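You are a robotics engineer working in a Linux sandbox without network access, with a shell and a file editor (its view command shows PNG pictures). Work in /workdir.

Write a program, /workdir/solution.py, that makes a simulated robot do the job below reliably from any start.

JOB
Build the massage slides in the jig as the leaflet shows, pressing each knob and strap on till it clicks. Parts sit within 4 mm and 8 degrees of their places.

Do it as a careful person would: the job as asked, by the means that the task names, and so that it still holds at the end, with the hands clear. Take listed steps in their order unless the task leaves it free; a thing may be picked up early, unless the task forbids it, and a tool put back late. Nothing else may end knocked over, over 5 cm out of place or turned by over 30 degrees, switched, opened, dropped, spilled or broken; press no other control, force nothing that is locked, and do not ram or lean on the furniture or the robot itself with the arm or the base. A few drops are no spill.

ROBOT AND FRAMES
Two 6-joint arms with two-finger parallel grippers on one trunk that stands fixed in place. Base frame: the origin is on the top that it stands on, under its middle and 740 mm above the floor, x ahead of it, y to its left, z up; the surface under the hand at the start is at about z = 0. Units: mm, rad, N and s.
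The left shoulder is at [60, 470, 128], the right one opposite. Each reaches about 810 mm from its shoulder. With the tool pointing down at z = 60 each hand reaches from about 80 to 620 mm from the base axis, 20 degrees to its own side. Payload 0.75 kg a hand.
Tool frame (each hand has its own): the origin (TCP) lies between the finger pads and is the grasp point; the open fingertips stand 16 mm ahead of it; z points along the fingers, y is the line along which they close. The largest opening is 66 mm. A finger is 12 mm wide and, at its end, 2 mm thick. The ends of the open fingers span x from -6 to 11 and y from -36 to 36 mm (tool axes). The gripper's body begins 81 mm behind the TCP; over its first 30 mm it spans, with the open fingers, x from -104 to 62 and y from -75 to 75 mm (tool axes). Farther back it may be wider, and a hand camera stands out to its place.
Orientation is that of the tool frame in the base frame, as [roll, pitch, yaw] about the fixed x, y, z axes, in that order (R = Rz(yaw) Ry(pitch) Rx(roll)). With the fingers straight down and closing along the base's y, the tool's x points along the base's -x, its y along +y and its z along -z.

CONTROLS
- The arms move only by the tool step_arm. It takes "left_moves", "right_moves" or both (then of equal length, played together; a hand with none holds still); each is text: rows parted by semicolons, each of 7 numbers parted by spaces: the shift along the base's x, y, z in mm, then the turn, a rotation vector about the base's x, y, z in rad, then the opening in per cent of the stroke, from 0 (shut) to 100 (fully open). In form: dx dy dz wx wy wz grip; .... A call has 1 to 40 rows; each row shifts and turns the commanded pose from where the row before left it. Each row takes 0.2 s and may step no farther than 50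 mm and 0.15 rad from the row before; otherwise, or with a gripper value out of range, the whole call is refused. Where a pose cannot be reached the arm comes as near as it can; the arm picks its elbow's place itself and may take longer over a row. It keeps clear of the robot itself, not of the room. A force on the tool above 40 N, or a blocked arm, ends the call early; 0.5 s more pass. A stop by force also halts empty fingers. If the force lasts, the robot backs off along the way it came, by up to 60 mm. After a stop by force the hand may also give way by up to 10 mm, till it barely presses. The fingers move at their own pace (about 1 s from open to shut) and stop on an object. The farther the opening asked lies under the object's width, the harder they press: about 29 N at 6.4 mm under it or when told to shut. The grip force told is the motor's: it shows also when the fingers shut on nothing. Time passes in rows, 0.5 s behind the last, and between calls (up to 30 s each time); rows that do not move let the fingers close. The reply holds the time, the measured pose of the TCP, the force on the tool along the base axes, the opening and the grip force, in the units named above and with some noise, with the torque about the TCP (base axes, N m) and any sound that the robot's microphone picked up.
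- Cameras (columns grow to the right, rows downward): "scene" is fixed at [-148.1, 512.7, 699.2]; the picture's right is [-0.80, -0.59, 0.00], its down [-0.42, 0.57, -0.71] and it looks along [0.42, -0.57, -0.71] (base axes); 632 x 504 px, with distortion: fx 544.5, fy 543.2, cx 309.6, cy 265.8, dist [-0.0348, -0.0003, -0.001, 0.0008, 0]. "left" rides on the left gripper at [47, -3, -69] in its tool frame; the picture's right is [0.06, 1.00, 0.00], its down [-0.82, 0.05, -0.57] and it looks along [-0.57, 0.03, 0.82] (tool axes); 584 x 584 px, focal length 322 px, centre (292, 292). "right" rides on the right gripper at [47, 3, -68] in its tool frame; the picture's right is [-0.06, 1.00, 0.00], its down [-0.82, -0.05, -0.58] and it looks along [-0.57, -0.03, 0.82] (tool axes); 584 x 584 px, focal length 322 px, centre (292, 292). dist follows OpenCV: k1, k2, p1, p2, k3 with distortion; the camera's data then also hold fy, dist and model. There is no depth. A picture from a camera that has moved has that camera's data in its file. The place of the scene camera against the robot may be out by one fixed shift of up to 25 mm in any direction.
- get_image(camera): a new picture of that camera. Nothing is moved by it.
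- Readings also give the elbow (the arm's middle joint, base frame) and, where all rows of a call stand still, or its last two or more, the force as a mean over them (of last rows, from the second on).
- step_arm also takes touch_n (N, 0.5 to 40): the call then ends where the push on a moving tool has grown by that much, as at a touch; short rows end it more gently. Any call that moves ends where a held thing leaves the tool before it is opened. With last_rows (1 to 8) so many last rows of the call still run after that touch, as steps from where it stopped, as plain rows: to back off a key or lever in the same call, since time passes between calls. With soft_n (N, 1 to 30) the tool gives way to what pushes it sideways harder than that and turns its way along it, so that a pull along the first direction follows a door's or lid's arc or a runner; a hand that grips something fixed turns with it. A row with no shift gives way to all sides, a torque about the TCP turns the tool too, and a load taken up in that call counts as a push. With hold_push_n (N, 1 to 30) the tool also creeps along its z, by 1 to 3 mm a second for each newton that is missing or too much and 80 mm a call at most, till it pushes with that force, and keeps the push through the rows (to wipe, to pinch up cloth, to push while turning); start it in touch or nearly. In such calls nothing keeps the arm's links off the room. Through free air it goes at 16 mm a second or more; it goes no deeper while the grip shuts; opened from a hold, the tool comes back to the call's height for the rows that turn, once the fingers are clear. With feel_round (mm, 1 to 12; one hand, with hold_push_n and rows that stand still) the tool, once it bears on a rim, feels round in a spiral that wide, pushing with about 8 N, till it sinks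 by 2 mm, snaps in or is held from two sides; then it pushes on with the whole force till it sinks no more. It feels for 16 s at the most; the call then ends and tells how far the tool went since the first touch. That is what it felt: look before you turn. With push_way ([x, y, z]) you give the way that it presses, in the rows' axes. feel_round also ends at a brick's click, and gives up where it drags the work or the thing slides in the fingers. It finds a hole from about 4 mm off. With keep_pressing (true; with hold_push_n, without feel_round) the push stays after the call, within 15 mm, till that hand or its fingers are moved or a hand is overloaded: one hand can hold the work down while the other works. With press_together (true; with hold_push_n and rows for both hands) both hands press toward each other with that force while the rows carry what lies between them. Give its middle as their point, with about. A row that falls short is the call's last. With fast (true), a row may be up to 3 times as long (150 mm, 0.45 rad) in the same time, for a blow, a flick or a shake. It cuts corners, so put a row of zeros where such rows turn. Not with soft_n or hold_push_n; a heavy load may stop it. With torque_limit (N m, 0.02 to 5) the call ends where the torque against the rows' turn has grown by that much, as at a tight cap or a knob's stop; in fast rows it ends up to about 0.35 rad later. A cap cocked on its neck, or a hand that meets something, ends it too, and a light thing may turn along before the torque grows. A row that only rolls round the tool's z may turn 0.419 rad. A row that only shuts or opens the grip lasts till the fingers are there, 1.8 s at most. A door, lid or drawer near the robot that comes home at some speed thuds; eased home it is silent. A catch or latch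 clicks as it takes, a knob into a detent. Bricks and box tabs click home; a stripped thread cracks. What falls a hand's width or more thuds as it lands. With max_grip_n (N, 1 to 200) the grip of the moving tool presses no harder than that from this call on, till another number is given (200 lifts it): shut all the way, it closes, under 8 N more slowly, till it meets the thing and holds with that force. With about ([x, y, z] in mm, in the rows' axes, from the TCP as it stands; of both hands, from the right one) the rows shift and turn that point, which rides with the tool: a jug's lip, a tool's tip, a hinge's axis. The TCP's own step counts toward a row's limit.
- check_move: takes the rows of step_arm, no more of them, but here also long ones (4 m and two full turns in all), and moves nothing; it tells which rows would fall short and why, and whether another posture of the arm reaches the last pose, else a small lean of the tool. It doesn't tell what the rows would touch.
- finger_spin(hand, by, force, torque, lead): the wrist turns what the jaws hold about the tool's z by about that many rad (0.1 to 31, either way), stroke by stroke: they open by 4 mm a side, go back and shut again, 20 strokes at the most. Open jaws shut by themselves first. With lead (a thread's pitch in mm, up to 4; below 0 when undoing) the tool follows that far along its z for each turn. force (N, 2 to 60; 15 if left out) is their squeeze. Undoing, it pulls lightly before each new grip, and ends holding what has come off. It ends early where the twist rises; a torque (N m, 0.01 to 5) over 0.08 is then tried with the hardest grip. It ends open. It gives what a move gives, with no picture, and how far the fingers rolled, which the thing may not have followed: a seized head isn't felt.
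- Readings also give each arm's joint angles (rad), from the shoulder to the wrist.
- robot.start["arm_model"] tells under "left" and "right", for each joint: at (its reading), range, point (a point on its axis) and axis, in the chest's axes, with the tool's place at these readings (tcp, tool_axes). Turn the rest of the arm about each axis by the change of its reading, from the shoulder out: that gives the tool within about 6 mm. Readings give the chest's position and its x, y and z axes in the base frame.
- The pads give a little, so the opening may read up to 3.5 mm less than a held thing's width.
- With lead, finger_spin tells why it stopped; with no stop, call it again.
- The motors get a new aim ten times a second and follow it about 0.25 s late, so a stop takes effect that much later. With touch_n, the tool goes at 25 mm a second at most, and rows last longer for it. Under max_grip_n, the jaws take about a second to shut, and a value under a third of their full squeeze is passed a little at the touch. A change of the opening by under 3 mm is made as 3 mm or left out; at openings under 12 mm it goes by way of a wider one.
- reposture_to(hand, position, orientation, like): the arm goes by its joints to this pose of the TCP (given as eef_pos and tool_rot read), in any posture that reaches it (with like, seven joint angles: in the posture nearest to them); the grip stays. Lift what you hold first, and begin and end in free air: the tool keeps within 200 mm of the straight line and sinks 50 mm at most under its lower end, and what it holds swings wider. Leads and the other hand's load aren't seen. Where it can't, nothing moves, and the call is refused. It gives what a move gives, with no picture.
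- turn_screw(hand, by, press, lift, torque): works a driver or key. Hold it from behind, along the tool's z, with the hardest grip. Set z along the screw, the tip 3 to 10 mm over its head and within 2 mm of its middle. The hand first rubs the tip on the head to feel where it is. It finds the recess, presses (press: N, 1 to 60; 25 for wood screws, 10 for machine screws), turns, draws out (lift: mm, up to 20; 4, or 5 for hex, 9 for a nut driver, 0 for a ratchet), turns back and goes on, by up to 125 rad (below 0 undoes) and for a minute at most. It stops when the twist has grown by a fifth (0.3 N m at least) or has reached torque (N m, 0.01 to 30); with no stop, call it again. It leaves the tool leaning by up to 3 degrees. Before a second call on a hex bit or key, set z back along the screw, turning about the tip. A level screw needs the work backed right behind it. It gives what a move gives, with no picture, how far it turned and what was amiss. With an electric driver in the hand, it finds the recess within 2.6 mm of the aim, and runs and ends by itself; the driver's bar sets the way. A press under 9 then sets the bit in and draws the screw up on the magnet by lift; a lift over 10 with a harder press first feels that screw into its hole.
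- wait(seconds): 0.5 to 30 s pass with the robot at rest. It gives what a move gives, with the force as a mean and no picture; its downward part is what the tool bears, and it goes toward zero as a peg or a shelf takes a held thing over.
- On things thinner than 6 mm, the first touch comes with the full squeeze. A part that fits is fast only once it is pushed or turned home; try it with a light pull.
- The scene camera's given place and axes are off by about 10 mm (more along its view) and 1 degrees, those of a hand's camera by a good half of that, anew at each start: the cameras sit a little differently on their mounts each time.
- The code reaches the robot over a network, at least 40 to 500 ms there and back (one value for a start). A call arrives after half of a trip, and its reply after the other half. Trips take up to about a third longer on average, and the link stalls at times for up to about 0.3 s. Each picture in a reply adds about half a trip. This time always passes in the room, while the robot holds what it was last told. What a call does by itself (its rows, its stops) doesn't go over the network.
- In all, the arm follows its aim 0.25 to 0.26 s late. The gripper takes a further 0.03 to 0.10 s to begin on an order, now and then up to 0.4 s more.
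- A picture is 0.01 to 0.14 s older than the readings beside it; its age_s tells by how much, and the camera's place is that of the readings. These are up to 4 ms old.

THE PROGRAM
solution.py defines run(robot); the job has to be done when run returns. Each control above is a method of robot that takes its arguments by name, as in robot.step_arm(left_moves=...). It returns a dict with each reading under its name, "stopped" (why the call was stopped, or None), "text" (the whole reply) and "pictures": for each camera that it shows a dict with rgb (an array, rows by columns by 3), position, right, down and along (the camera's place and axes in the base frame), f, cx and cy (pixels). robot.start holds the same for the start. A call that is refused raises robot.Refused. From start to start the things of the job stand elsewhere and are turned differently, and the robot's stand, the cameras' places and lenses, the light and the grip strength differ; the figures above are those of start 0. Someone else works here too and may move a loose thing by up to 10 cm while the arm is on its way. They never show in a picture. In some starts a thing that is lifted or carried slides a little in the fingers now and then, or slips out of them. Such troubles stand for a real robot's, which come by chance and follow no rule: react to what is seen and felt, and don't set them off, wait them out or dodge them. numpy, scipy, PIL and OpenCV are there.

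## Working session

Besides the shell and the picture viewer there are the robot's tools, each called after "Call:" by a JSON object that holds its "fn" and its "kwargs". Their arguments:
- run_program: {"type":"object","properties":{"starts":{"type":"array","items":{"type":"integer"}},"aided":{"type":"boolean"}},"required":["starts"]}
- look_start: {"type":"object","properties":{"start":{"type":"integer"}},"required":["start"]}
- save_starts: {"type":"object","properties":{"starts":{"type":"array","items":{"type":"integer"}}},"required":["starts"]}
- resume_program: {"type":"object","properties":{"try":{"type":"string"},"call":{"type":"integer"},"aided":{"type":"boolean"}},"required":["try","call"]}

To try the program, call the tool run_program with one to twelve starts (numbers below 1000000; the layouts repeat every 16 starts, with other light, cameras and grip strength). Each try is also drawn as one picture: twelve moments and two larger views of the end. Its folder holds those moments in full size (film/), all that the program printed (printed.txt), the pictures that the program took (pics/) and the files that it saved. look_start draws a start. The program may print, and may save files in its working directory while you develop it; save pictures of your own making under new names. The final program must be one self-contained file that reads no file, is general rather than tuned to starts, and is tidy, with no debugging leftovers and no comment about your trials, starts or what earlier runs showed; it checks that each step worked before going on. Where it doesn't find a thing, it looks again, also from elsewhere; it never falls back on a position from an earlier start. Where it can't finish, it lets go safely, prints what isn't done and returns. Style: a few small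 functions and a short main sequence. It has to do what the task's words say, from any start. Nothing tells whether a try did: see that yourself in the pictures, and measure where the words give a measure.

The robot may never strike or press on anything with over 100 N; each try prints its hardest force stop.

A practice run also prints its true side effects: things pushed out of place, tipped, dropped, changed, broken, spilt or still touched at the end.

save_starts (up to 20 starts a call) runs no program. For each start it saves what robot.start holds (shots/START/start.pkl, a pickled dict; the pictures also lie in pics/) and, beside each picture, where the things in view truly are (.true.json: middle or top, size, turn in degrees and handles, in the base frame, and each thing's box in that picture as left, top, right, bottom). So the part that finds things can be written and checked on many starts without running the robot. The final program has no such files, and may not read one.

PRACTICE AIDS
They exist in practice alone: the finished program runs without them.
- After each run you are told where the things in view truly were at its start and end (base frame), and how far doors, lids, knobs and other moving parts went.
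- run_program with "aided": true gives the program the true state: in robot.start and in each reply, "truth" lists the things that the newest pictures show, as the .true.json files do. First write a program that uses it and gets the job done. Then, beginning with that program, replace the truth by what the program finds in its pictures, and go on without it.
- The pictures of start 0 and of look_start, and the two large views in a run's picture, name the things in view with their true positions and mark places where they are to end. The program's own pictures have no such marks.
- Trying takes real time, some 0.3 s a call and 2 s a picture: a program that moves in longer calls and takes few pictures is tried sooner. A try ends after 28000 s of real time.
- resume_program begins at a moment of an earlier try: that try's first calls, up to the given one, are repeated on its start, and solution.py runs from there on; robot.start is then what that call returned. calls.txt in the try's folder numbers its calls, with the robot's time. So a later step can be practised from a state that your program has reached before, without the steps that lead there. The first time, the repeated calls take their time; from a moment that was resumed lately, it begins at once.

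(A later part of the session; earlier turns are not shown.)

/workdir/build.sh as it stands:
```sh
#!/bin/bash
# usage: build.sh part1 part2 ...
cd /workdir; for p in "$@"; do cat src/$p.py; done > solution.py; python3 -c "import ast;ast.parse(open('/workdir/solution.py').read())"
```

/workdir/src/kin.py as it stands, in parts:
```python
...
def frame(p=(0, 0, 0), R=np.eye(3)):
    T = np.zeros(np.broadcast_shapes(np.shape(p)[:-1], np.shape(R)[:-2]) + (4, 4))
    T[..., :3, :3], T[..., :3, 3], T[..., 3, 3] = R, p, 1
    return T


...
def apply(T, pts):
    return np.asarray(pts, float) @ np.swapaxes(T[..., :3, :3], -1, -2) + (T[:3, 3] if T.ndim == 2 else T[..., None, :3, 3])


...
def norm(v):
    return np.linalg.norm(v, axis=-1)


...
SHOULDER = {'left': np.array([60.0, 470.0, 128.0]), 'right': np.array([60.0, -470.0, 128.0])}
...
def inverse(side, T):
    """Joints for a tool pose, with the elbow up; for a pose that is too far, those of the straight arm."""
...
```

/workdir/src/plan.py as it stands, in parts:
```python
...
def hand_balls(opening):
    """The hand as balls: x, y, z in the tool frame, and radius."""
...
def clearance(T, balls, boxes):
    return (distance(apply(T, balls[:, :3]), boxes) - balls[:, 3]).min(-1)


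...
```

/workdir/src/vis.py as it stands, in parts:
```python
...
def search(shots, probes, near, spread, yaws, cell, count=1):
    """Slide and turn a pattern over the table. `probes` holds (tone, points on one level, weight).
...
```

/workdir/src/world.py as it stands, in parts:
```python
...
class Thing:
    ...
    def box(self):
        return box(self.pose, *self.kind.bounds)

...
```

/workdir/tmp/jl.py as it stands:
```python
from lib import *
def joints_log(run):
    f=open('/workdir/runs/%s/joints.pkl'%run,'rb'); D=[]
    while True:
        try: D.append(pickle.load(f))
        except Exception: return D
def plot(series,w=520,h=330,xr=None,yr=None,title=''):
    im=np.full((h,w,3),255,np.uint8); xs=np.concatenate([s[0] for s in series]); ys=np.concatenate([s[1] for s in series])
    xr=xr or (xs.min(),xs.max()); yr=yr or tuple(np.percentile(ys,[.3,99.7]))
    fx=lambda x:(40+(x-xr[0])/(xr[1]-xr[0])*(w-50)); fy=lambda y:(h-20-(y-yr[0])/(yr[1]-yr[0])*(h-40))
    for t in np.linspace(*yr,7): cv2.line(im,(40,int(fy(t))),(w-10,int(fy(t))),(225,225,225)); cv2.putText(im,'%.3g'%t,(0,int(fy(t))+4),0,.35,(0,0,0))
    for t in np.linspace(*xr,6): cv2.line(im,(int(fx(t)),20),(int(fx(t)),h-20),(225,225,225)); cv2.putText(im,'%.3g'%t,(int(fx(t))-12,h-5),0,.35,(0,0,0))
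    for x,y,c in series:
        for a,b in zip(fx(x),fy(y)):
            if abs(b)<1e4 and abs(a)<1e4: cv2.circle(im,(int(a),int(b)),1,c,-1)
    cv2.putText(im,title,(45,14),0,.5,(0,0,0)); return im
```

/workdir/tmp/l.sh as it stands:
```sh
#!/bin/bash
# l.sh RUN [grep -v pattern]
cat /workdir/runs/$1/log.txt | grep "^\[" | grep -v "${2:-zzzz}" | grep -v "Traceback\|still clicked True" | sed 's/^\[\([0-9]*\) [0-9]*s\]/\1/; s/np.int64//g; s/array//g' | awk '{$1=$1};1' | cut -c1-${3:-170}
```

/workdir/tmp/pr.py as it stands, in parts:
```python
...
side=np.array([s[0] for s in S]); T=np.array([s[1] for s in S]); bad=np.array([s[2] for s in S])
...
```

View /workdir/tmp/m.png

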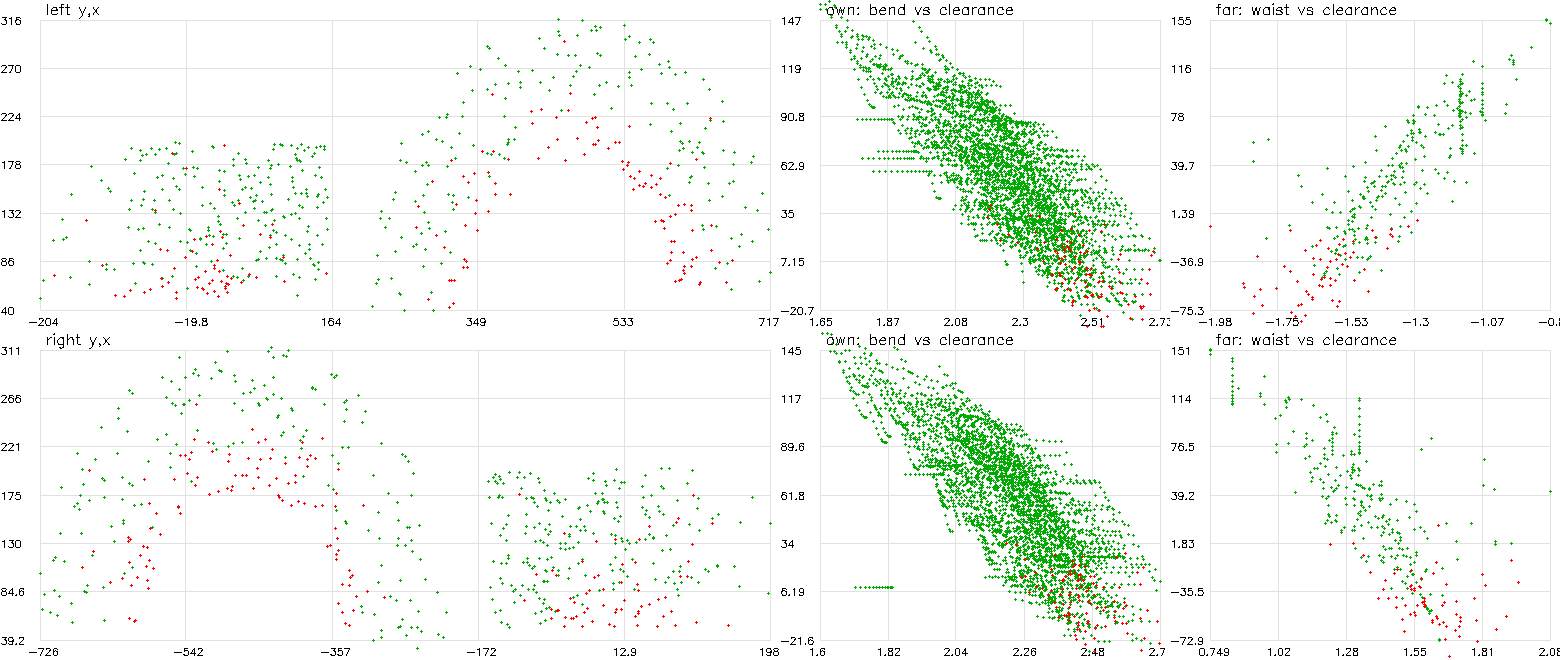

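```bash
cd /workdir/tmp; cat > pr2.py <<'E'
from pr import *
sh=np.array([SHOULDER[s] for s in side]); own=norm((T[:,:3,3]-sh)[:,:2])<275
L=T[own].copy(); L[:,:2,3]-=sh[own][:,:2]; b=bad[own]
balls=hand_balls(66); P=apply(L,balls[:,:3])
def cl(r,h,balls=balls):
    P=apply(L,balls[:,:3]); d=np.stack([norm(P[...,:2])-r,P[...,2]-h],-1)
    return norm(np.maximum(d,0))+np.minimum(d.max(-1),0)-balls[:,3]
for r,h in product((70,85,100),(130,150,170,200,240)):
    c=cl(r,h).min(1); m=np.percentile(c[b],99); print(r,h,'margin',m.round(1),c[b].max().round(1),'good lost',(c[~b]<m).mean().round(3))
c=cl(85,170); i=c.argmin(1)
for k in np.unique(i[b]): print(balls[k],(i[b]==k).sum(),np.percentile(c.min(1)[b&(i==k)],[0,50,100]),np.percentile(c.min(1)[~b&(i==k)],[0,5]) if (~b&(i==k)).any() else '')
far=~own; Q=np.array([inverse(s,t) for s,t in zip(side[far],T[far])]); w=abs(Q[:,0]); b=bad[far]
for half in (45,55,65):
  for wl in (1.5,1.58,1.65):
    c=clearance(T[far],balls,[box(frame(),(-half,-half,0),(half,half,900))]); ok=(c>0)&(w<wl); print(half,wl,'bad passed',(ok&b).sum(),'good lost',(~ok&~b).mean().round(2))
E
python3 pr2.py
```

```text
70 130 margin 37.9 41.0 good lost 0.21
70 150 margin 37.9 41.0 good lost 0.259
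70 170 margin 37.9 39.8 good lost 0.297
70 200 margin 37.7 39.8 good lost 0.331
70 240 margin 37.7 39.8 good lost 0.349
85 130 margin 23.2 26.0 good lost 0.197
85 150 margin 22.9 26.0 good lost 0.248
85 170 margin 22.9 24.8 good lost 0.288
85 200 margin 22.7 24.8 good lost 0.326
85 240 margin 22.7 24.8 good lost 0.348
100 130 margin 8.7 11.0 good lost 0.18
100 150 margin 7.9 11.0 good lost 0.233
100 170 margin 7.9 9.8 good lost 0.277
100 200 margin 7.9 9.8 good lost 0.32
100 240 margin 7.7 9.8 good lost 0.348
[ 3. 35. 13.  3.] 2 [15.42 19.16 22.9 ] [15.42 32.08]
[ 3. 39.  0.  8.] 1 [24.8 24.8 24.8] [24.8  38.54]
[  0.  45. -20.  14.] 3 [-2.25 10.06 13.58] [-25.19 -14.84]
[  0.  53. -50.  22.] 37 [-45.25 -15.26  20.74] [-43.76 -15.03]
[   0.   55. -100.   25.] 30 [-32.47  -4.47  21.6 ] [-25.35   2.29]
[  40.   30. -100.   22.] 20 [-40.44 -13.44  10.59] [-32.43 -18.02]
[ -84.   12. -105.   25.] 6 [-50.   -16.62  13.38] [-40.   -15.92]
[  3. -35.  13.   3.] 1 [5.02 5.02 5.02] [ 5.02 30.85]
[  3. -39.   0.   8.] 1 [2.75 2.75 2.75] [ 2.75 34.22]
[  0. -45. -20.  14.] 6 [-3.87 21.5  22.92] [-22.02 -10.5 ]
[  0. -53. -50.  22.] 43 [-39.66 -17.37  17.59] [-35.01 -19.27]
[   0.  -55. -100.   25.] 29 [-28.52  -0.78  20.88] [-28.15  -0.91]
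[  40.  -30. -100.   22.] 13 [-38.29 -16.46   2.18] [-38.29  -7.4 ]
[ -84.  -12. -105.   25.] 7 [-50.    -9.87  24.19] [-36.92 -18.63]
[ 50.   0. -80.  14.] 8 [-39.06 -15.83  -4.  ] [-40.07 -22.35]
[ -45.    0. -100.   25.] 1 [-24.92 -24.92 -24.92] [-15.   -12.32]
[ -60.    0. -145.   40.] 8 [-33.06 -18.75  13.41] [-33.06 -31.91]
[   0.    0. -150.   45.] 1 [-6.79 -6.79 -6.79] [-4.55 -2.35]
[   0.    0. -205.   48.] 1 [-4.97 -4.97 -4.97] [-16.99  -6.53]
45 1.5 bad passed 2 good lost 0.4
45 1.58 bad passed 2 good lost 0.37
45 1.65 bad passed 3 good lost 0.35
55 1.5 bad passed 0 good lost 0.44
55 1.58 bad passed 0 good lost 0.42
55 1.65 bad passed 1 good lost 0.42
65 1.5 bad passed 0 good lost 0.52
65 1.58 bad passed 0 good lost 0.51
65 1.65 bad passed 0 good lost 0.51
```

```bash
cd /workdir/tmp; python3 - <<'E'
import glob,re,numpy as np
num=lambda s:[float(x) for x in re.findall(r'-?\d+\.?\d*(?:e-?\d+)?',s)]
for d in sorted(glob.glob('/workdir/runs/020_*')):
    first=True
    for l in open(d+'/log.txt'):
        m=re.match(r'\[(\d+) (\d+)s\]\s*(.*)',l.replace('np.int64',''))
        if not m: continue
        n,t,x=m.groups()
        if x.startswith('plan'): kind=x.split()[1]; g=re.search(r'grip \(\((\d)\), \((\d+)\)\)',x)[2]; first=True
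        if x.startswith('held'):
            v=np.array(num(x)); 
            if v[0]<.72 or (np.linalg.norm(v[1:4])>(4.5 if first else 2) or np.linalg.norm(v[4:7])>(.07 if first else .04)): print(d[-8:],n,kind,g,'first' if first else 'later',v[0],v[1:7],v[-1])
            first=False
E
./l.sh 020_start19 | awk '$1>=715 && $1<=733'; ./l.sh 020_start20 | awk '$1>=438 && $1<=452'|grep -v down
```

```text
_start13 212 red 0 later 0.7 [ 0.1   0.01  0.   -0.    0.    0.  ] 22.8
_start13 241 red 0 later 1.0 [ 1.91  0.56 -3.   -0.    0.   -0.  ] 22.0
_start13 422 green 0 later 0.71 [-0.07 -0.05  0.    0.   -0.    0.  ] 17.8
_start17 467 green 0 later 0.71 [ 0.06  0.11 -0.    0.   -0.    0.  ] 17.9
_start17 490 green 0 later 0.78 [ 0.75 -1.97 -3.35  0.    0.    0.  ] 18.5
_start17 734 strap 52 first 1.0 [-0.1   2.34  3.02  0.01  0.07 -0.04] 4.4
_start17 758 strap 1 later 1.0 [ 0.84  0.11 -3.1  -0.    0.   -0.  ] 46.3
_start17 761 strap 1 later 1.0 [-0.85 -0.2   4.   -0.   -0.01  0.  ] 51.1
_start18 117 left 2 first 0.69 [-0.52 -0.16 -0.03  0.    0.    0.  ] 44.8
_start18 123 left 2 later 0.7 [ 0.05 -0.09 -0.05 -0.   -0.   -0.  ] 44.8
_start18 126 left 2 later 0.7 [ 0.02 -0.   -0.01 -0.   -0.   -0.  ] 44.8
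_start18 151 red 0 later 0.7 [-0.27  0.05  0.    0.    0.   -0.  ] 22.4
_start18 202 red 0 later 0.94 [ 1.03  0.6  -1.65  0.    0.   -0.  ] 22.4
_start18 231 red 0 first 1.0 [ 0.31 -1.94 -4.36  0.    0.    0.  ] 22.0
_start18 352 red 3 first 1.0 [ 2.08 -1.06  5.88 -0.   -0.    0.  ] 22.0
_start18 662 white 2 later 1.0 [-1.4   2.15  2.23 -0.   -0.    0.  ] 14.7
_start19 631 strap 33 first 0.99 [ 1.49 -0.25  2.41  0.   -0.07  0.01] 4.3
_start19 713 strap 52 first 1.0 [-0.18  2.01  2.49  0.02  0.07 -0.05] 4.3
_start19 718 strap 52 later 0.0 [-0.  0.  0. -0. -0. -0.] 4.3
_start20 233 red 0 later 0.69 [-0.05  0.22 -0.   -0.    0.   -0.  ] 22.1
_start22 726 strap 49 first 0.97 [-0.73  0.47  1.07 -0.02  0.11 -0.02] 4.5
_start22 760 strap 0 later 0.96 [ 0.52 -0.27 -5.57 -0.01 -0.07 -0.  ] 47.2
_start23 371 green 0 later 0.68 [-0.56  0.08 -0.    0.   -0.    0.  ] 18.4
_start23 667 strap 0 later 0.93 [-0.7   0.04 -1.83  0.    0.07  0.01] 50.8
_start23 735 strap 50 later 0.99 [ 0.12 -0.22 -3.01  0.26 -0.02 -0.01] 3.6
_start23 754 strap 0 later 0.98 [-0.39  0.31  3.3   0.    0.   -0.  ] 49.3
_start24 612 strap 47 later 0.98 [-0.19  0.65 -0.97  0.05  0.01 -0.01] 3.5
_start24 633 strap 0 later 1.0 [ 0.63  0.64 -3.54  0.01  0.01 -0.  ] 50.2
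_start24 689 strap 1 later 0.96 [ 2.89  1.27 -0.25  0.01  0.   -0.01] 50.8
_start26 700 strap 50 later 1.0 [ 0.39  0.09 -0.92  0.07 -0.03  0.01] 3.6
_start26 756 strap 48 first 1.0 [ 0.75  1.1   1.83  0.01 -0.07  0.06] 4.2
_start26 788 strap 0 later 0.7 [-0.54 -0.72 -0.01 -0.01 -0.   -0.  ] 49.8
_start26 790 strap 0 later 0.85 [ 0.96 -1.68  1.76 -0.02 -0.    0.  ] 49.8
_start27 614 strap 52 first 1.0 [ 0.2   0.16  0.97  0.03  0.05 -0.07] 3.9
_start30 633 strap 0 later 0.76 [ 1.35  1.06  3.36  0.01 -0.01  0.01] 49.1
_start30 666 strap 5 later 1.0 [ 0.01  0.78 -0.92  0.08 -0.01  0.  ] 3.8
718 slid? 0.0 0.0
718 held 0.0 [-0. 0. 0. -0. -0. -0.] [ -3.23 -37.7 22.06] open 4.3
719 down 20 [-0.24 -1.11 19.18] [ 1.3 -0.9 1.4]
720 down 14 [-0.44 -0.32 14.18] [ 1.1 -3.6 1.7]
721 down 10 [-0.78 0.51 11.45] [-0.7 5.5 1.4]
722 down 6 [-1.31 0.34 5.9 ] [-2.5 13.5 -0.3]
723 down 3 [-0.62 0.92 0.64] [ 1.3 -5. 2.1]
724 down 0 [-0.62 1.05 0.61] [-2.6 13.9 0. ]
725 down -3 [-0.49 0.42 0.38] [-3.1 13.8 3.8]
729 lying strap 0.0 0 [-0. 0. 0. 0. -0. -0.] truth (([8.38, 0.07, 0.12]), 0)
729 TROUBLE the strap is not where it was
729 hunt ['strap'] [ 109.62 -262.07 0. ]
439 DONE 12 green knob
439 plan green knob 0 cost 0.51 0.54 grip ((1), (1)) to 1 [356.97 -28.5 31.03] -89.16
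444 lying green knob 0.97 69 [-0.18 -0.64 -0.02 0. 0. -0. ] truth (([ 5.79, 0.42, -0.28]), 0)
447 gripped 0.0 [-3.2 -6.9 0.3] [ 1.33 -0.92 3.01 -0. 0. -0. ]
447 TROUBLE the fingers shut beside the green knob
451 hunt ['green knob'] [303.99 69.68 0. ]
```

```bash
cd /workdir; cat b.sh; wc -l src/*.py
```

```text
#!/bin/bash
cd /workdir; ./build.sh kin vis models arm kinds calib plan world work dbg cfg dev
  205 src/arm.py
   44 src/calib.py
    2 src/cfg.py
   52 src/dbg.py
   16 src/dev.py
   64 src/exp1.py
   23 src/exp2.py
   19 src/exp3.py
   92 src/exp4.py
   27 src/exp5.py
   18 src/exp6.py
   40 src/exp7.py
   98 src/kin.py
  156 src/kinds.py
   86 src/models.py
  100 src/plan.py
  204 src/vis.py
  238 src/work.py
  224 src/world.py
 1708 total
```

```bash
cd /workdir/src; cat kin.py arm.py plan.py
```

```text
from collections import namedtuple
from copy import copy
from itertools import product

import cv2
import numpy as np
from scipy import ndimage, optimize
from scipy.spatial.transform import Rotation

# ---------------------------------------------------------------- geometry (all of it also takes stacks of poses)

X, Y, Z = range(3)


def rot(axis, angle):
    R = np.zeros(np.shape(angle) + (3, 3))
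    i, j = (axis + 1) % 3, (axis + 2) % 3
    R[..., axis, axis] = 1
    R[..., i, i] = R[..., j, j] = np.cos(angle)
    R[..., j, i], R[..., i, j] = np.sin(angle), -np.sin(angle)
    return R


def turn(vec):
    return Rotation.from_rotvec(vec).as_matrix()


def turn_of(R):
    return Rotation.from_matrix(R).as_rotvec()


def frame(p=(0, 0, 0), R=np.eye(3)):
    T = np.zeros(np.broadcast_shapes(np.shape(p)[:-1], np.shape(R)[:-2]) + (4, 4))
    T[..., :3, :3], T[..., :3, 3], T[..., 3, 3] = R, p, 1
    return T


def inv(T):
    return np.linalg.inv(T)


def apply(T, pts):
    return np.asarray(pts, float) @ np.swapaxes(T[..., :3, :3], -1, -2) + (T[:3, 3] if T.ndim == 2 else T[..., None, :3, 3])


def nudge(x):
    return frame(x[..., :3], turn(x[..., 3:]))


def gap(A, B):
    """The shift and turn that lead from pose A to pose B, in A's axes."""
    D = inv(A) @ B
    return np.concatenate([D[..., :3, 3], turn_of(D[..., :3, :3])], -1)


def raised(T, height):
    return frame((0, 0, height)) @ T


def yaw_of(T):
    return np.arctan2(T[..., 1, 0], T[..., 0, 0])


def norm(v):
    return np.linalg.norm(v, axis=-1)


def tool_down(yaw, lean=0.0):
    """Fingers down; the camera looks toward `yaw`; a positive lean swings it toward the vertical."""
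    return rot(Z, yaw) @ rot(Y, lean) @ np.diag([-1.0, 1.0, -1.0])


# ---------------------------------------------------------------- arm kinematics

UPPER_ARM, FOREARM, HAND = 305.9, 300.0, 199.7
SHOULDER = {'left': np.array([60.0, 470.0, 128.0]), 'right': np.array([60.0, -470.0, 128.0])}
WRIST_TO_TOOL = np.array([[0, 0, 1.0], [0, 1.0, 0], [-1.0, 0, 0]])


def forward(side, q):
    """Tool pose for joints (waist, upper-arm rise, elbow bend, forearm roll, wrist bend, wrist roll)."""
    upper = rot(Z, q[..., 0]) @ rot(Y, -q[..., 1])
    fore = upper @ rot(Y, q[..., 2])
    hand = fore @ rot(X, q[..., 3]) @ rot(Y, q[..., 4]) @ rot(X, q[..., 5])
    return frame(SHOULDER[side] + UPPER_ARM * upper[..., 0] + FOREARM * fore[..., 0] + HAND * hand[..., 0],
                 hand @ WRIST_TO_TOOL)


def inverse(side, T):
    """Joints for a tool pose, with the elbow up; for a pose that is too far, those of the straight arm."""
    hand = T[..., :3, :3] @ WRIST_TO_TOOL.T
    d = T[..., :3, 3] - HAND * hand[..., 0] - SHOULDER[side]
    c = np.clip((norm(d) ** 2 - UPPER_ARM ** 2 - FOREARM ** 2) / (2 * UPPER_ARM * FOREARM), -1, 1)
    waist, bend = np.arctan2(d[..., 1], d[..., 0]), np.arccos(c)
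    rise = np.arctan2(d[..., 2], norm(d[..., :2])) + np.arctan2(FOREARM * np.sin(bend), UPPER_ARM + FOREARM * c)
    W = rot(Y, rise - bend) @ rot(Z, -waist) @ hand
    return np.stack([waist, rise, bend, np.arctan2(W[..., 1, 0], -W[..., 2, 0]),
                     np.arccos(np.clip(W[..., 0, 0], -1, 1)), np.arctan2(W[..., 0, 1], W[..., 0, 2])], -1)


# ---------------------------------------------------------------- the arms

FULL_OPENING = 66.0
JOINT_LOW = np.array([-2.9, 0.25, 0.3, -2.9, 0.3, -2.93])
JOINT_HIGH = np.array([2.9, 3.0, 2.8, 2.9, 2.1, 2.93])
JOINT_STIFFNESS = 1000 * np.array([150.0, 350, 450, 60, 80, 60])


class Trouble(Exception):
    """A step did not work."""


def pose_in(reply, side):
    roll, pitch, yaw = reply[side + '_tool_rot']
    return frame(reply[side + '_eef_pos'], rot(Z, yaw) @ rot(Y, pitch) @ rot(X, roll))


def camera_in(pic):
    u, _, v = np.linalg.svd(np.array([pic['right'], pic['down'], pic['along']]).T)
    return frame(pic['position'], u @ v)


def finger_points(opening, s):
    """Corners of one finger in the tool frame: its tip first, then points along its long edges."""
    p = np.array([(8.1, 0, 16), (-1.7, 0, 16), (8.1, 1.5, 16), (-15.9, 3.9, -24), (14, 15.1, -14),
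                  (-24, 6, -47), (19, 5.5, -40), (20, 29, -44), (-24, 60, -47), (17, 45, -30)], float)
    return (p + [0, opening / 2, 0]) * [1, s, 1]


def finger_marks(opening):
    edges = []
    for s in (-1, 1):
        near, far, outer, far_base, outer_base = finger_points(opening, s)[:5]
        a, b = np.array([far_base, far, outer]), np.array([far, near, outer + 0.6 * (outer_base - outer)])
        edges.append(along_segments(*(b, a)[::s], 1.0))
    return lambda shot, T: [(*joined(edges), DARK, False)]


class Arm:
    """One arm. Poses given to it and taken from it are true ones: the errors of its readings are allowed for."""

    def __init__(self, robot, side):
        self.robot, self.side = robot, side
        self.errors = np.zeros(12)      # six joint offsets, then a shift and turn of the tool
        self.shoulder_way = 0.0         # the direction in which the shoulder last turned
        self.sightings, self.white, self.grip, self.heard = [], np.ones(3), FULL_OPENING, ''
        self.read(robot.start)
        self.take_aim()
        self.mount = self.stated_mount = inv(pose_in(robot.start, side)) @ camera_in(robot.start['pictures'][side])

    def read(self, reply):
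        self.reply = reply
        self.q = inverse(self.side, pose_in(reply, self.side))
        self.opening = reply[self.side + '_grip_width']
        self.force = np.array(reply[self.side + '_contact_force'])

    def take_aim(self):
        """Make the pose that was last read the commanded one, which is not known at the start and after a stop."""
        self.aim, self.sag, self.adrift = self.q.copy(), np.zeros(6), False
        position, orientation, like = (self.reply[self.side + key] for key in ('_eef_pos', '_tool_rot', '_joint angles'))
        self.read(self.robot.reposture_to(hand=self.side, position=position, orientation=orientation, like=like))

    @property
    def clicked(self):
        return self.heard.rfind('snap') > self.heard.rfind('pop')

    def true_pose(self, q, errors=None):
        errors = self.errors if errors is None else errors
        return forward(self.side, q + errors[:6]) @ nudge(errors[6:])

    @property
    def pose(self):
        return self.true_pose(self.q)

    def joints(self, T):
        """Joint readings that put the tool at T."""
        return inverse(self.side, T @ inv(nudge(self.errors[6:]))) - self.errors[:6]

    def slack(self, T):
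        """How far the joints stay from their limits at T; below 0 it is out of reach."""
        q = self.joints(T)
        return np.minimum(q - JOINT_LOW, JOINT_HIGH - q).min(-1)

    def resting_band(self, q):
        """Middle and half width of the range in which each joint comes to rest, counted from its aim."""
        lever = (UPPER_ARM * np.cos(q[1]) + FOREARM * np.cos(q[1] - q[2])) / 1000
        middle = np.array([0, 0.009 - 0.067 * lever, 0.002, 0, 0, 0])
        half = np.array([0.0015, 0.001 + 0.04 * lever, 0.005, 0.0015, 0.003, 0.0015])
        return middle + self.sag, half

    def send(self, aims, hold=1, **options):
        """Command a series of joint aims, by rows that keep within the robot's limits. False if it was stopped."""
        grip = 100 * self.grip / FULL_OPENING
        rows, last = [], self.aim
        for aim in aims:
            a, b = forward(self.side, last), forward(self.side, aim)
            n = int(max(norm(b[:3, 3] - a[:3, 3]) / 30, abs(aim - last).sum() / 0.14, abs(aim - last)[:3].sum() / 0.07)) + 1
            for b in forward(self.side, np.linspace(last, aim, n + 1)[1:]):
                rows.append([*(b[:3, 3] - a[:3, 3]), *turn_of(b[:3, :3] @ a[:3, :3].T), grip])
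                a = b
            last = aim
        rows += [[0] * 6 + [grip]] * hold
        self.aim = last
        for i in range(0, len(rows), 40):
            text = '; '.join(' '.join('%.6f' % v for v in row) for row in rows[i:i + 40])
            reply = self.robot.step_arm(**{self.side + '_moves': text}, **options)
            JOINTS(self, reply, aims, len(rows), options)
            self.read(reply)
            self.heard += reply['text']
            if reply['stopped'] or options or 'out of reach' in reply['text']:
                self.aim, self.adrift = self.q.copy(), True
                if not reply['stopped']:
                    self.take_aim()
                return False
        return True

    def follow(self, path, learn=True):
        """Run through joint positions, aiming past each by what gravity and friction will hold back."""
        aims, last, aim = [], self.q, self.aim
        for q in path:
            middle, half = self.resting_band(q)
            way = np.where(abs(q - last) > 0.0007, np.sign(q - last), 0)
            aim = np.where(way != 0, q - middle + way * half, np.clip(aim, q - middle - half, q - middle + half))
            aims.append(aim)
            last, self.shoulder_way = q, way[1] or self.shoulder_way
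        done = self.send(aims)
        if done and learn:
            self.sag += 0.8 * np.where(way != 0, self.q - last, 0).clip(-0.02, 0.02)
        return done

    def steer(self, T, point=(2.5, 0, 16)):
        """Joints for a small move to T. The shoulder has the most friction: rather than turn it back or by very
        little, the tool is tilted slightly about a point of its own."""
        def tilted(angle):
            about = frame(apply(T, point), rot(Z, q[0]))
            return self.joints(about @ frame(R=rot(Y, angle)) @ inv(about) @ T)

        q = self.joints(T)
        if abs(q[1] - self.q[1]) > 0.015 or (q[1] - self.q[1]) * self.shoulder_way > 0.004:
            return q
        angle = 0.01 * (self.q[1] - q[1]) / (tilted(0.01)[1] - q[1])
        return tilted(angle) if abs(angle) < 0.02 else q

    def line(self, A, B, step=20):
        """Joint positions on the straight way from A to B."""
        shift, swing = B[:3, 3] - A[:3, 3], turn_of(B[:3, :3] @ A[:3, :3].T)
        t = np.linspace(0, 1, int(max(norm(shift) / step, norm(swing) / 0.1)) + 2)[1:, None]
        return self.joints(frame(A[:3, 3] + shift * t, turn(swing * t) @ A[:3, :3]))

    def arc(self, A, B):
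        """Joint positions on an even way of the joints from A to B, with the tool kept from dipping."""
        a, b = self.joints(A), self.joints(B)
        q = np.linspace(a, b, int(max(abs(b - a).sum() / 0.13, abs(b - a)[:3].sum() / 0.06)) + 2)[1:]
        T = self.true_pose(q)
        T[:, 2, 3] = np.linspace(A[2, 3], B[2, 3], len(q) + 1)[1:]
        return np.where(self.slack(T)[:, None] > 0, self.joints(T), q)

    def run(self, path, within):
        """Follow a path through free air and settle at its end."""
        goal = self.true_pose(path[-1])
        if (path[-1] < JOINT_LOW - 0.08).any() or (path[-1] > JOINT_HIGH + 0.08).any():
            raise Trouble('the %s arm cannot reach its goal' % self.side)
        for _ in range(7):
            if not self.follow(path):
                raise Trouble('the %s arm was stopped' % self.side)
            if norm(gap(self.pose, goal)[:3]) <= within:
                return
            path = [self.steer(goal)]

    def move(self, T, within=4.0):
        self.run(self.line(self.pose, T), within)

    def push(self, force):
        """Press down harder by that force, by aiming each joint as far as it will give."""
        lever = (forward(self.side, self.q + 1e-4 * np.eye(6)) - forward(self.side, self.q))[:, 2, 3] / 1e-4
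        return self.send([self.aim - force * lever / JOINT_STIFFNESS], hold=2)

    def relax(self):
        """Stop pressing, and stay in place."""
        self.follow([self.q], learn=False)

        self.grip = float(np.clip(opening, 0, FULL_OPENING))
        self.send([], hold=4)

    def look(self):
        pic = self.robot.get_image(camera=self.side)['pictures'][self.side]
        return Shot(pic, self, inverse(self.side, camera_in(pic) @ inv(self.stated_mount)))

    def learn_camera(self, shots):
        """Find where the camera sits against the open fingers, and what the table's colour looks like to it."""
        pixels = np.vstack([s.raw[:200:4, ::4].reshape(-1, 3) for s in shots]).astype(float)
        level = pixels.mean(1)
        table = (np.ptp(pixels, axis=1) < 0.3 * level) & (level > 0.75 * np.percentile(level, 90))
        self.white = np.median(pixels[table], 0) / 180
        shot = shots[0]
        shot.rgb, shot.free[3:-3, 3:-3] = np.max([s.rgb for s in shots], 0), 1
        found = fit(shot, shot.tool, finger_marks(shot.opening), [10] * 3 + [0.008] * 3, (60, 45, 45, 30, 20, 10, 5, 3, 2))
        if found.share < 0.7:
            raise Trouble('the %s camera does not show its fingers' % self.side)
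        self.mount = inv(found.pose) @ shot.pose
        for shot in shots:
            shot.develop()


# ---------------------------------------------------------------- keeping clear of things

def box(T, low, high):
    return inv(T @ frame(np.add(low, high) / 2)), np.subtract(high, low) / 2


FIXTURES = [box(frame(), (-900, -1500, -100), (1500, 1500, 0)), box(frame(), (-45, -45, 0), (45, 45, 900))] + [
    box(frame(SHOULDER[side] * (1, 1, 0), rot(Z, a)), (-r, -r / 2.4, 0), (r, r / 2.4, height))
    for side in SHOULDER for a in np.radians([0, 45, 90, 135]) for r, height in ((105, 30), (70, 150))]


def hand_balls(opening):
    """The hand as balls: x, y, z in the tool frame, and radius."""
    y = opening / 2
    half = [(3, y + 2, 13, 3), (3, y + 6, 0, 8), (0, y + 12, -20, 14), (0, y + 20, -50, 22), (0, 55, -100, 25),
            (40, 30, -100, 22), (-84, 12, -105, 25)]
    return np.array(half + [(x, -y, z, r) for x, y, z, r in half] +
                    [(50, 0, -80, 14), (-45, 0, -100, 25), (-60, 0, -145, 40), (0, 0, -150, 45), (0, 0, -205, 48)])


def distance(pts, boxes):
    """Signed distance from points to the nearest box."""
    nearest = np.inf
    for B, half in boxes:
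        d = abs(apply(B, pts)) - half
        nearest = np.minimum(nearest, norm(np.maximum(d, 0)) + np.minimum(d.max(-1), 0))
    return nearest


def clearance(T, balls, boxes):
    return (distance(apply(T, balls[:, :3]), boxes) - balls[:, 3]).min(-1)


def route(arm, goal, balls, boxes):
    """The shortest way of the joints to a pose that keeps well clear, rising and drawing in as far as needed."""
    def drawn_back(T):
        inward = (SHOULDER[arm.side] - T[:3, 3]) * (1, 1, 0)
        reach = norm(inward)
        return [frame(inward / reach * min(d, max(0, reach - 260)) + (0, 0, min(up, max(0, 330 - T[2, 3])))) @ T
                for d, up in ((0, 0), (0, 40), (20, 90), (80, 30), (90, 140), (180, 230))]

    def cost(path):
        T = arm.true_pose(path)
        steps = norm(np.diff(T[:, :3, 3], axis=0, prepend=here[None, :3, 3])) + 5
        tight = np.maximum(0, 22 - clearance(T, balls, boxes)) / 5
        return (steps * (1 + tight ** 2 + 3000 * np.maximum(0, -arm.slack(T)))).sum()

    here = arm.pose
    return min((np.vstack([arm.line(here, a), arm.arc(a, b), arm.line(b, goal)])
                for a, b in product(drawn_back(here), drawn_back(goal))), key=cost)


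def viewpoints(arm, point, distances, boxes):
    """The poses that the arm can take from which its camera sees a point well, and how far each leans."""
    yaw, lean, away = np.array(list(product(np.radians(np.arange(-180, 180, 15)), np.radians(np.arange(-50, 21, 10)),
                                            distances))).T
    T = frame(point, tool_down(yaw, lean)) @ frame(-arm.mount[:3, 3] - away[:, None] * (-0.27, 0, 0.96))
    good = (arm.slack(T) > 0.06) & (clearance(T, hand_balls(FULL_OPENING), boxes) > 35)
    return T[good], abs(lean[good])


# ---------------------------------------------------------------- choosing arm, grip and way

BACK = frame((0, 0, -50))
Hop = namedtuple('Hop', 'arm grip local target last')


def grip_costs(arm, kind, poses, boxes):
    """For each pose of a part and each grip: the cost of the best of the grip's symmetric forms, and which that is."""
    T = poses[:, None, None] @ kind.symmetries @ np.array([grip.pose for grip in kind.grips])[:, None]
    q = arm.joints(T)
    slack = np.min([arm.slack(P) for P in (T, T @ BACK, raised(T, 45))], 0)
    cost = np.where(slack > 0, 0.2 * abs(q[..., 5]) + 0.5 * abs(q[..., 3]) + 10 * np.maximum(0, 0.15 - slack), np.inf)
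    for i, grip in enumerate(kind.grips):
        cost[:, i][T[:, i, :, 2, 2] > -grip.steep] = np.inf
        reached = np.isfinite(cost[:, i])
        room = np.min([clearance(P, hand_balls(grip.opening), boxes) for P in (T[:, i][reached], T[:, i][reached] @ BACK)], 0)
        cost[:, i][reached] += np.where(room > -2, grip.cost + np.maximum(0, 2 - room), np.inf)
    return cost.min(2), cost.argmin(2)


def first_hop(arms, kind, start, goal, stops, boxes):
    """The first move on the cheapest way of a part from start to goal, on which it may be set down at `stops`."""
    poses = np.array([start, goal, *stops])
    cost, form = (np.hstack(x) for x in zip(*(grip_costs(arm, kind, poses, boxes) for arm in arms)))
    cost[2:] += np.maximum(0, 70 - clearance(poses[2:], np.array(kind.balls, float), boxes[1:]))[:, None] / 80
    to_go = np.where([grip.final for _ in arms for grip in kind.grips], cost[1], np.inf)
    target = np.ones(len(to_go), int)
    for _ in range(4 if len(stops) else 0):
        by_stop = cost[2:] + (cost[2:] + to_go).min(1, keepdims=True) + 5
        target = np.where(by_stop.min(0) < to_go, by_stop.argmin(0) + 2, target)
        to_go = np.minimum(to_go, by_stop.min(0))
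    best = (cost[0] + to_go).argmin()
    LOG('  plan', kind.name, len(stops), 'cost', cost[0, best], to_go[best], 'grip', divmod(best, len(kind.grips)), 'to', target[best], poses[target[best]][:3, 3], np.degrees(yaw_of(poses[target[best]])))
    if np.isfinite(cost[0, best] + to_go[best]):
        arm, grip = arms[best // len(kind.grips)], kind.grips[best % len(kind.grips)]
        here, there = kind.symmetries[form[[0, target[best]], best]]
        return Hop(arm, grip, here @ grip.pose, poses[target[best]] @ there @ inv(here), target[best] == 1)
```

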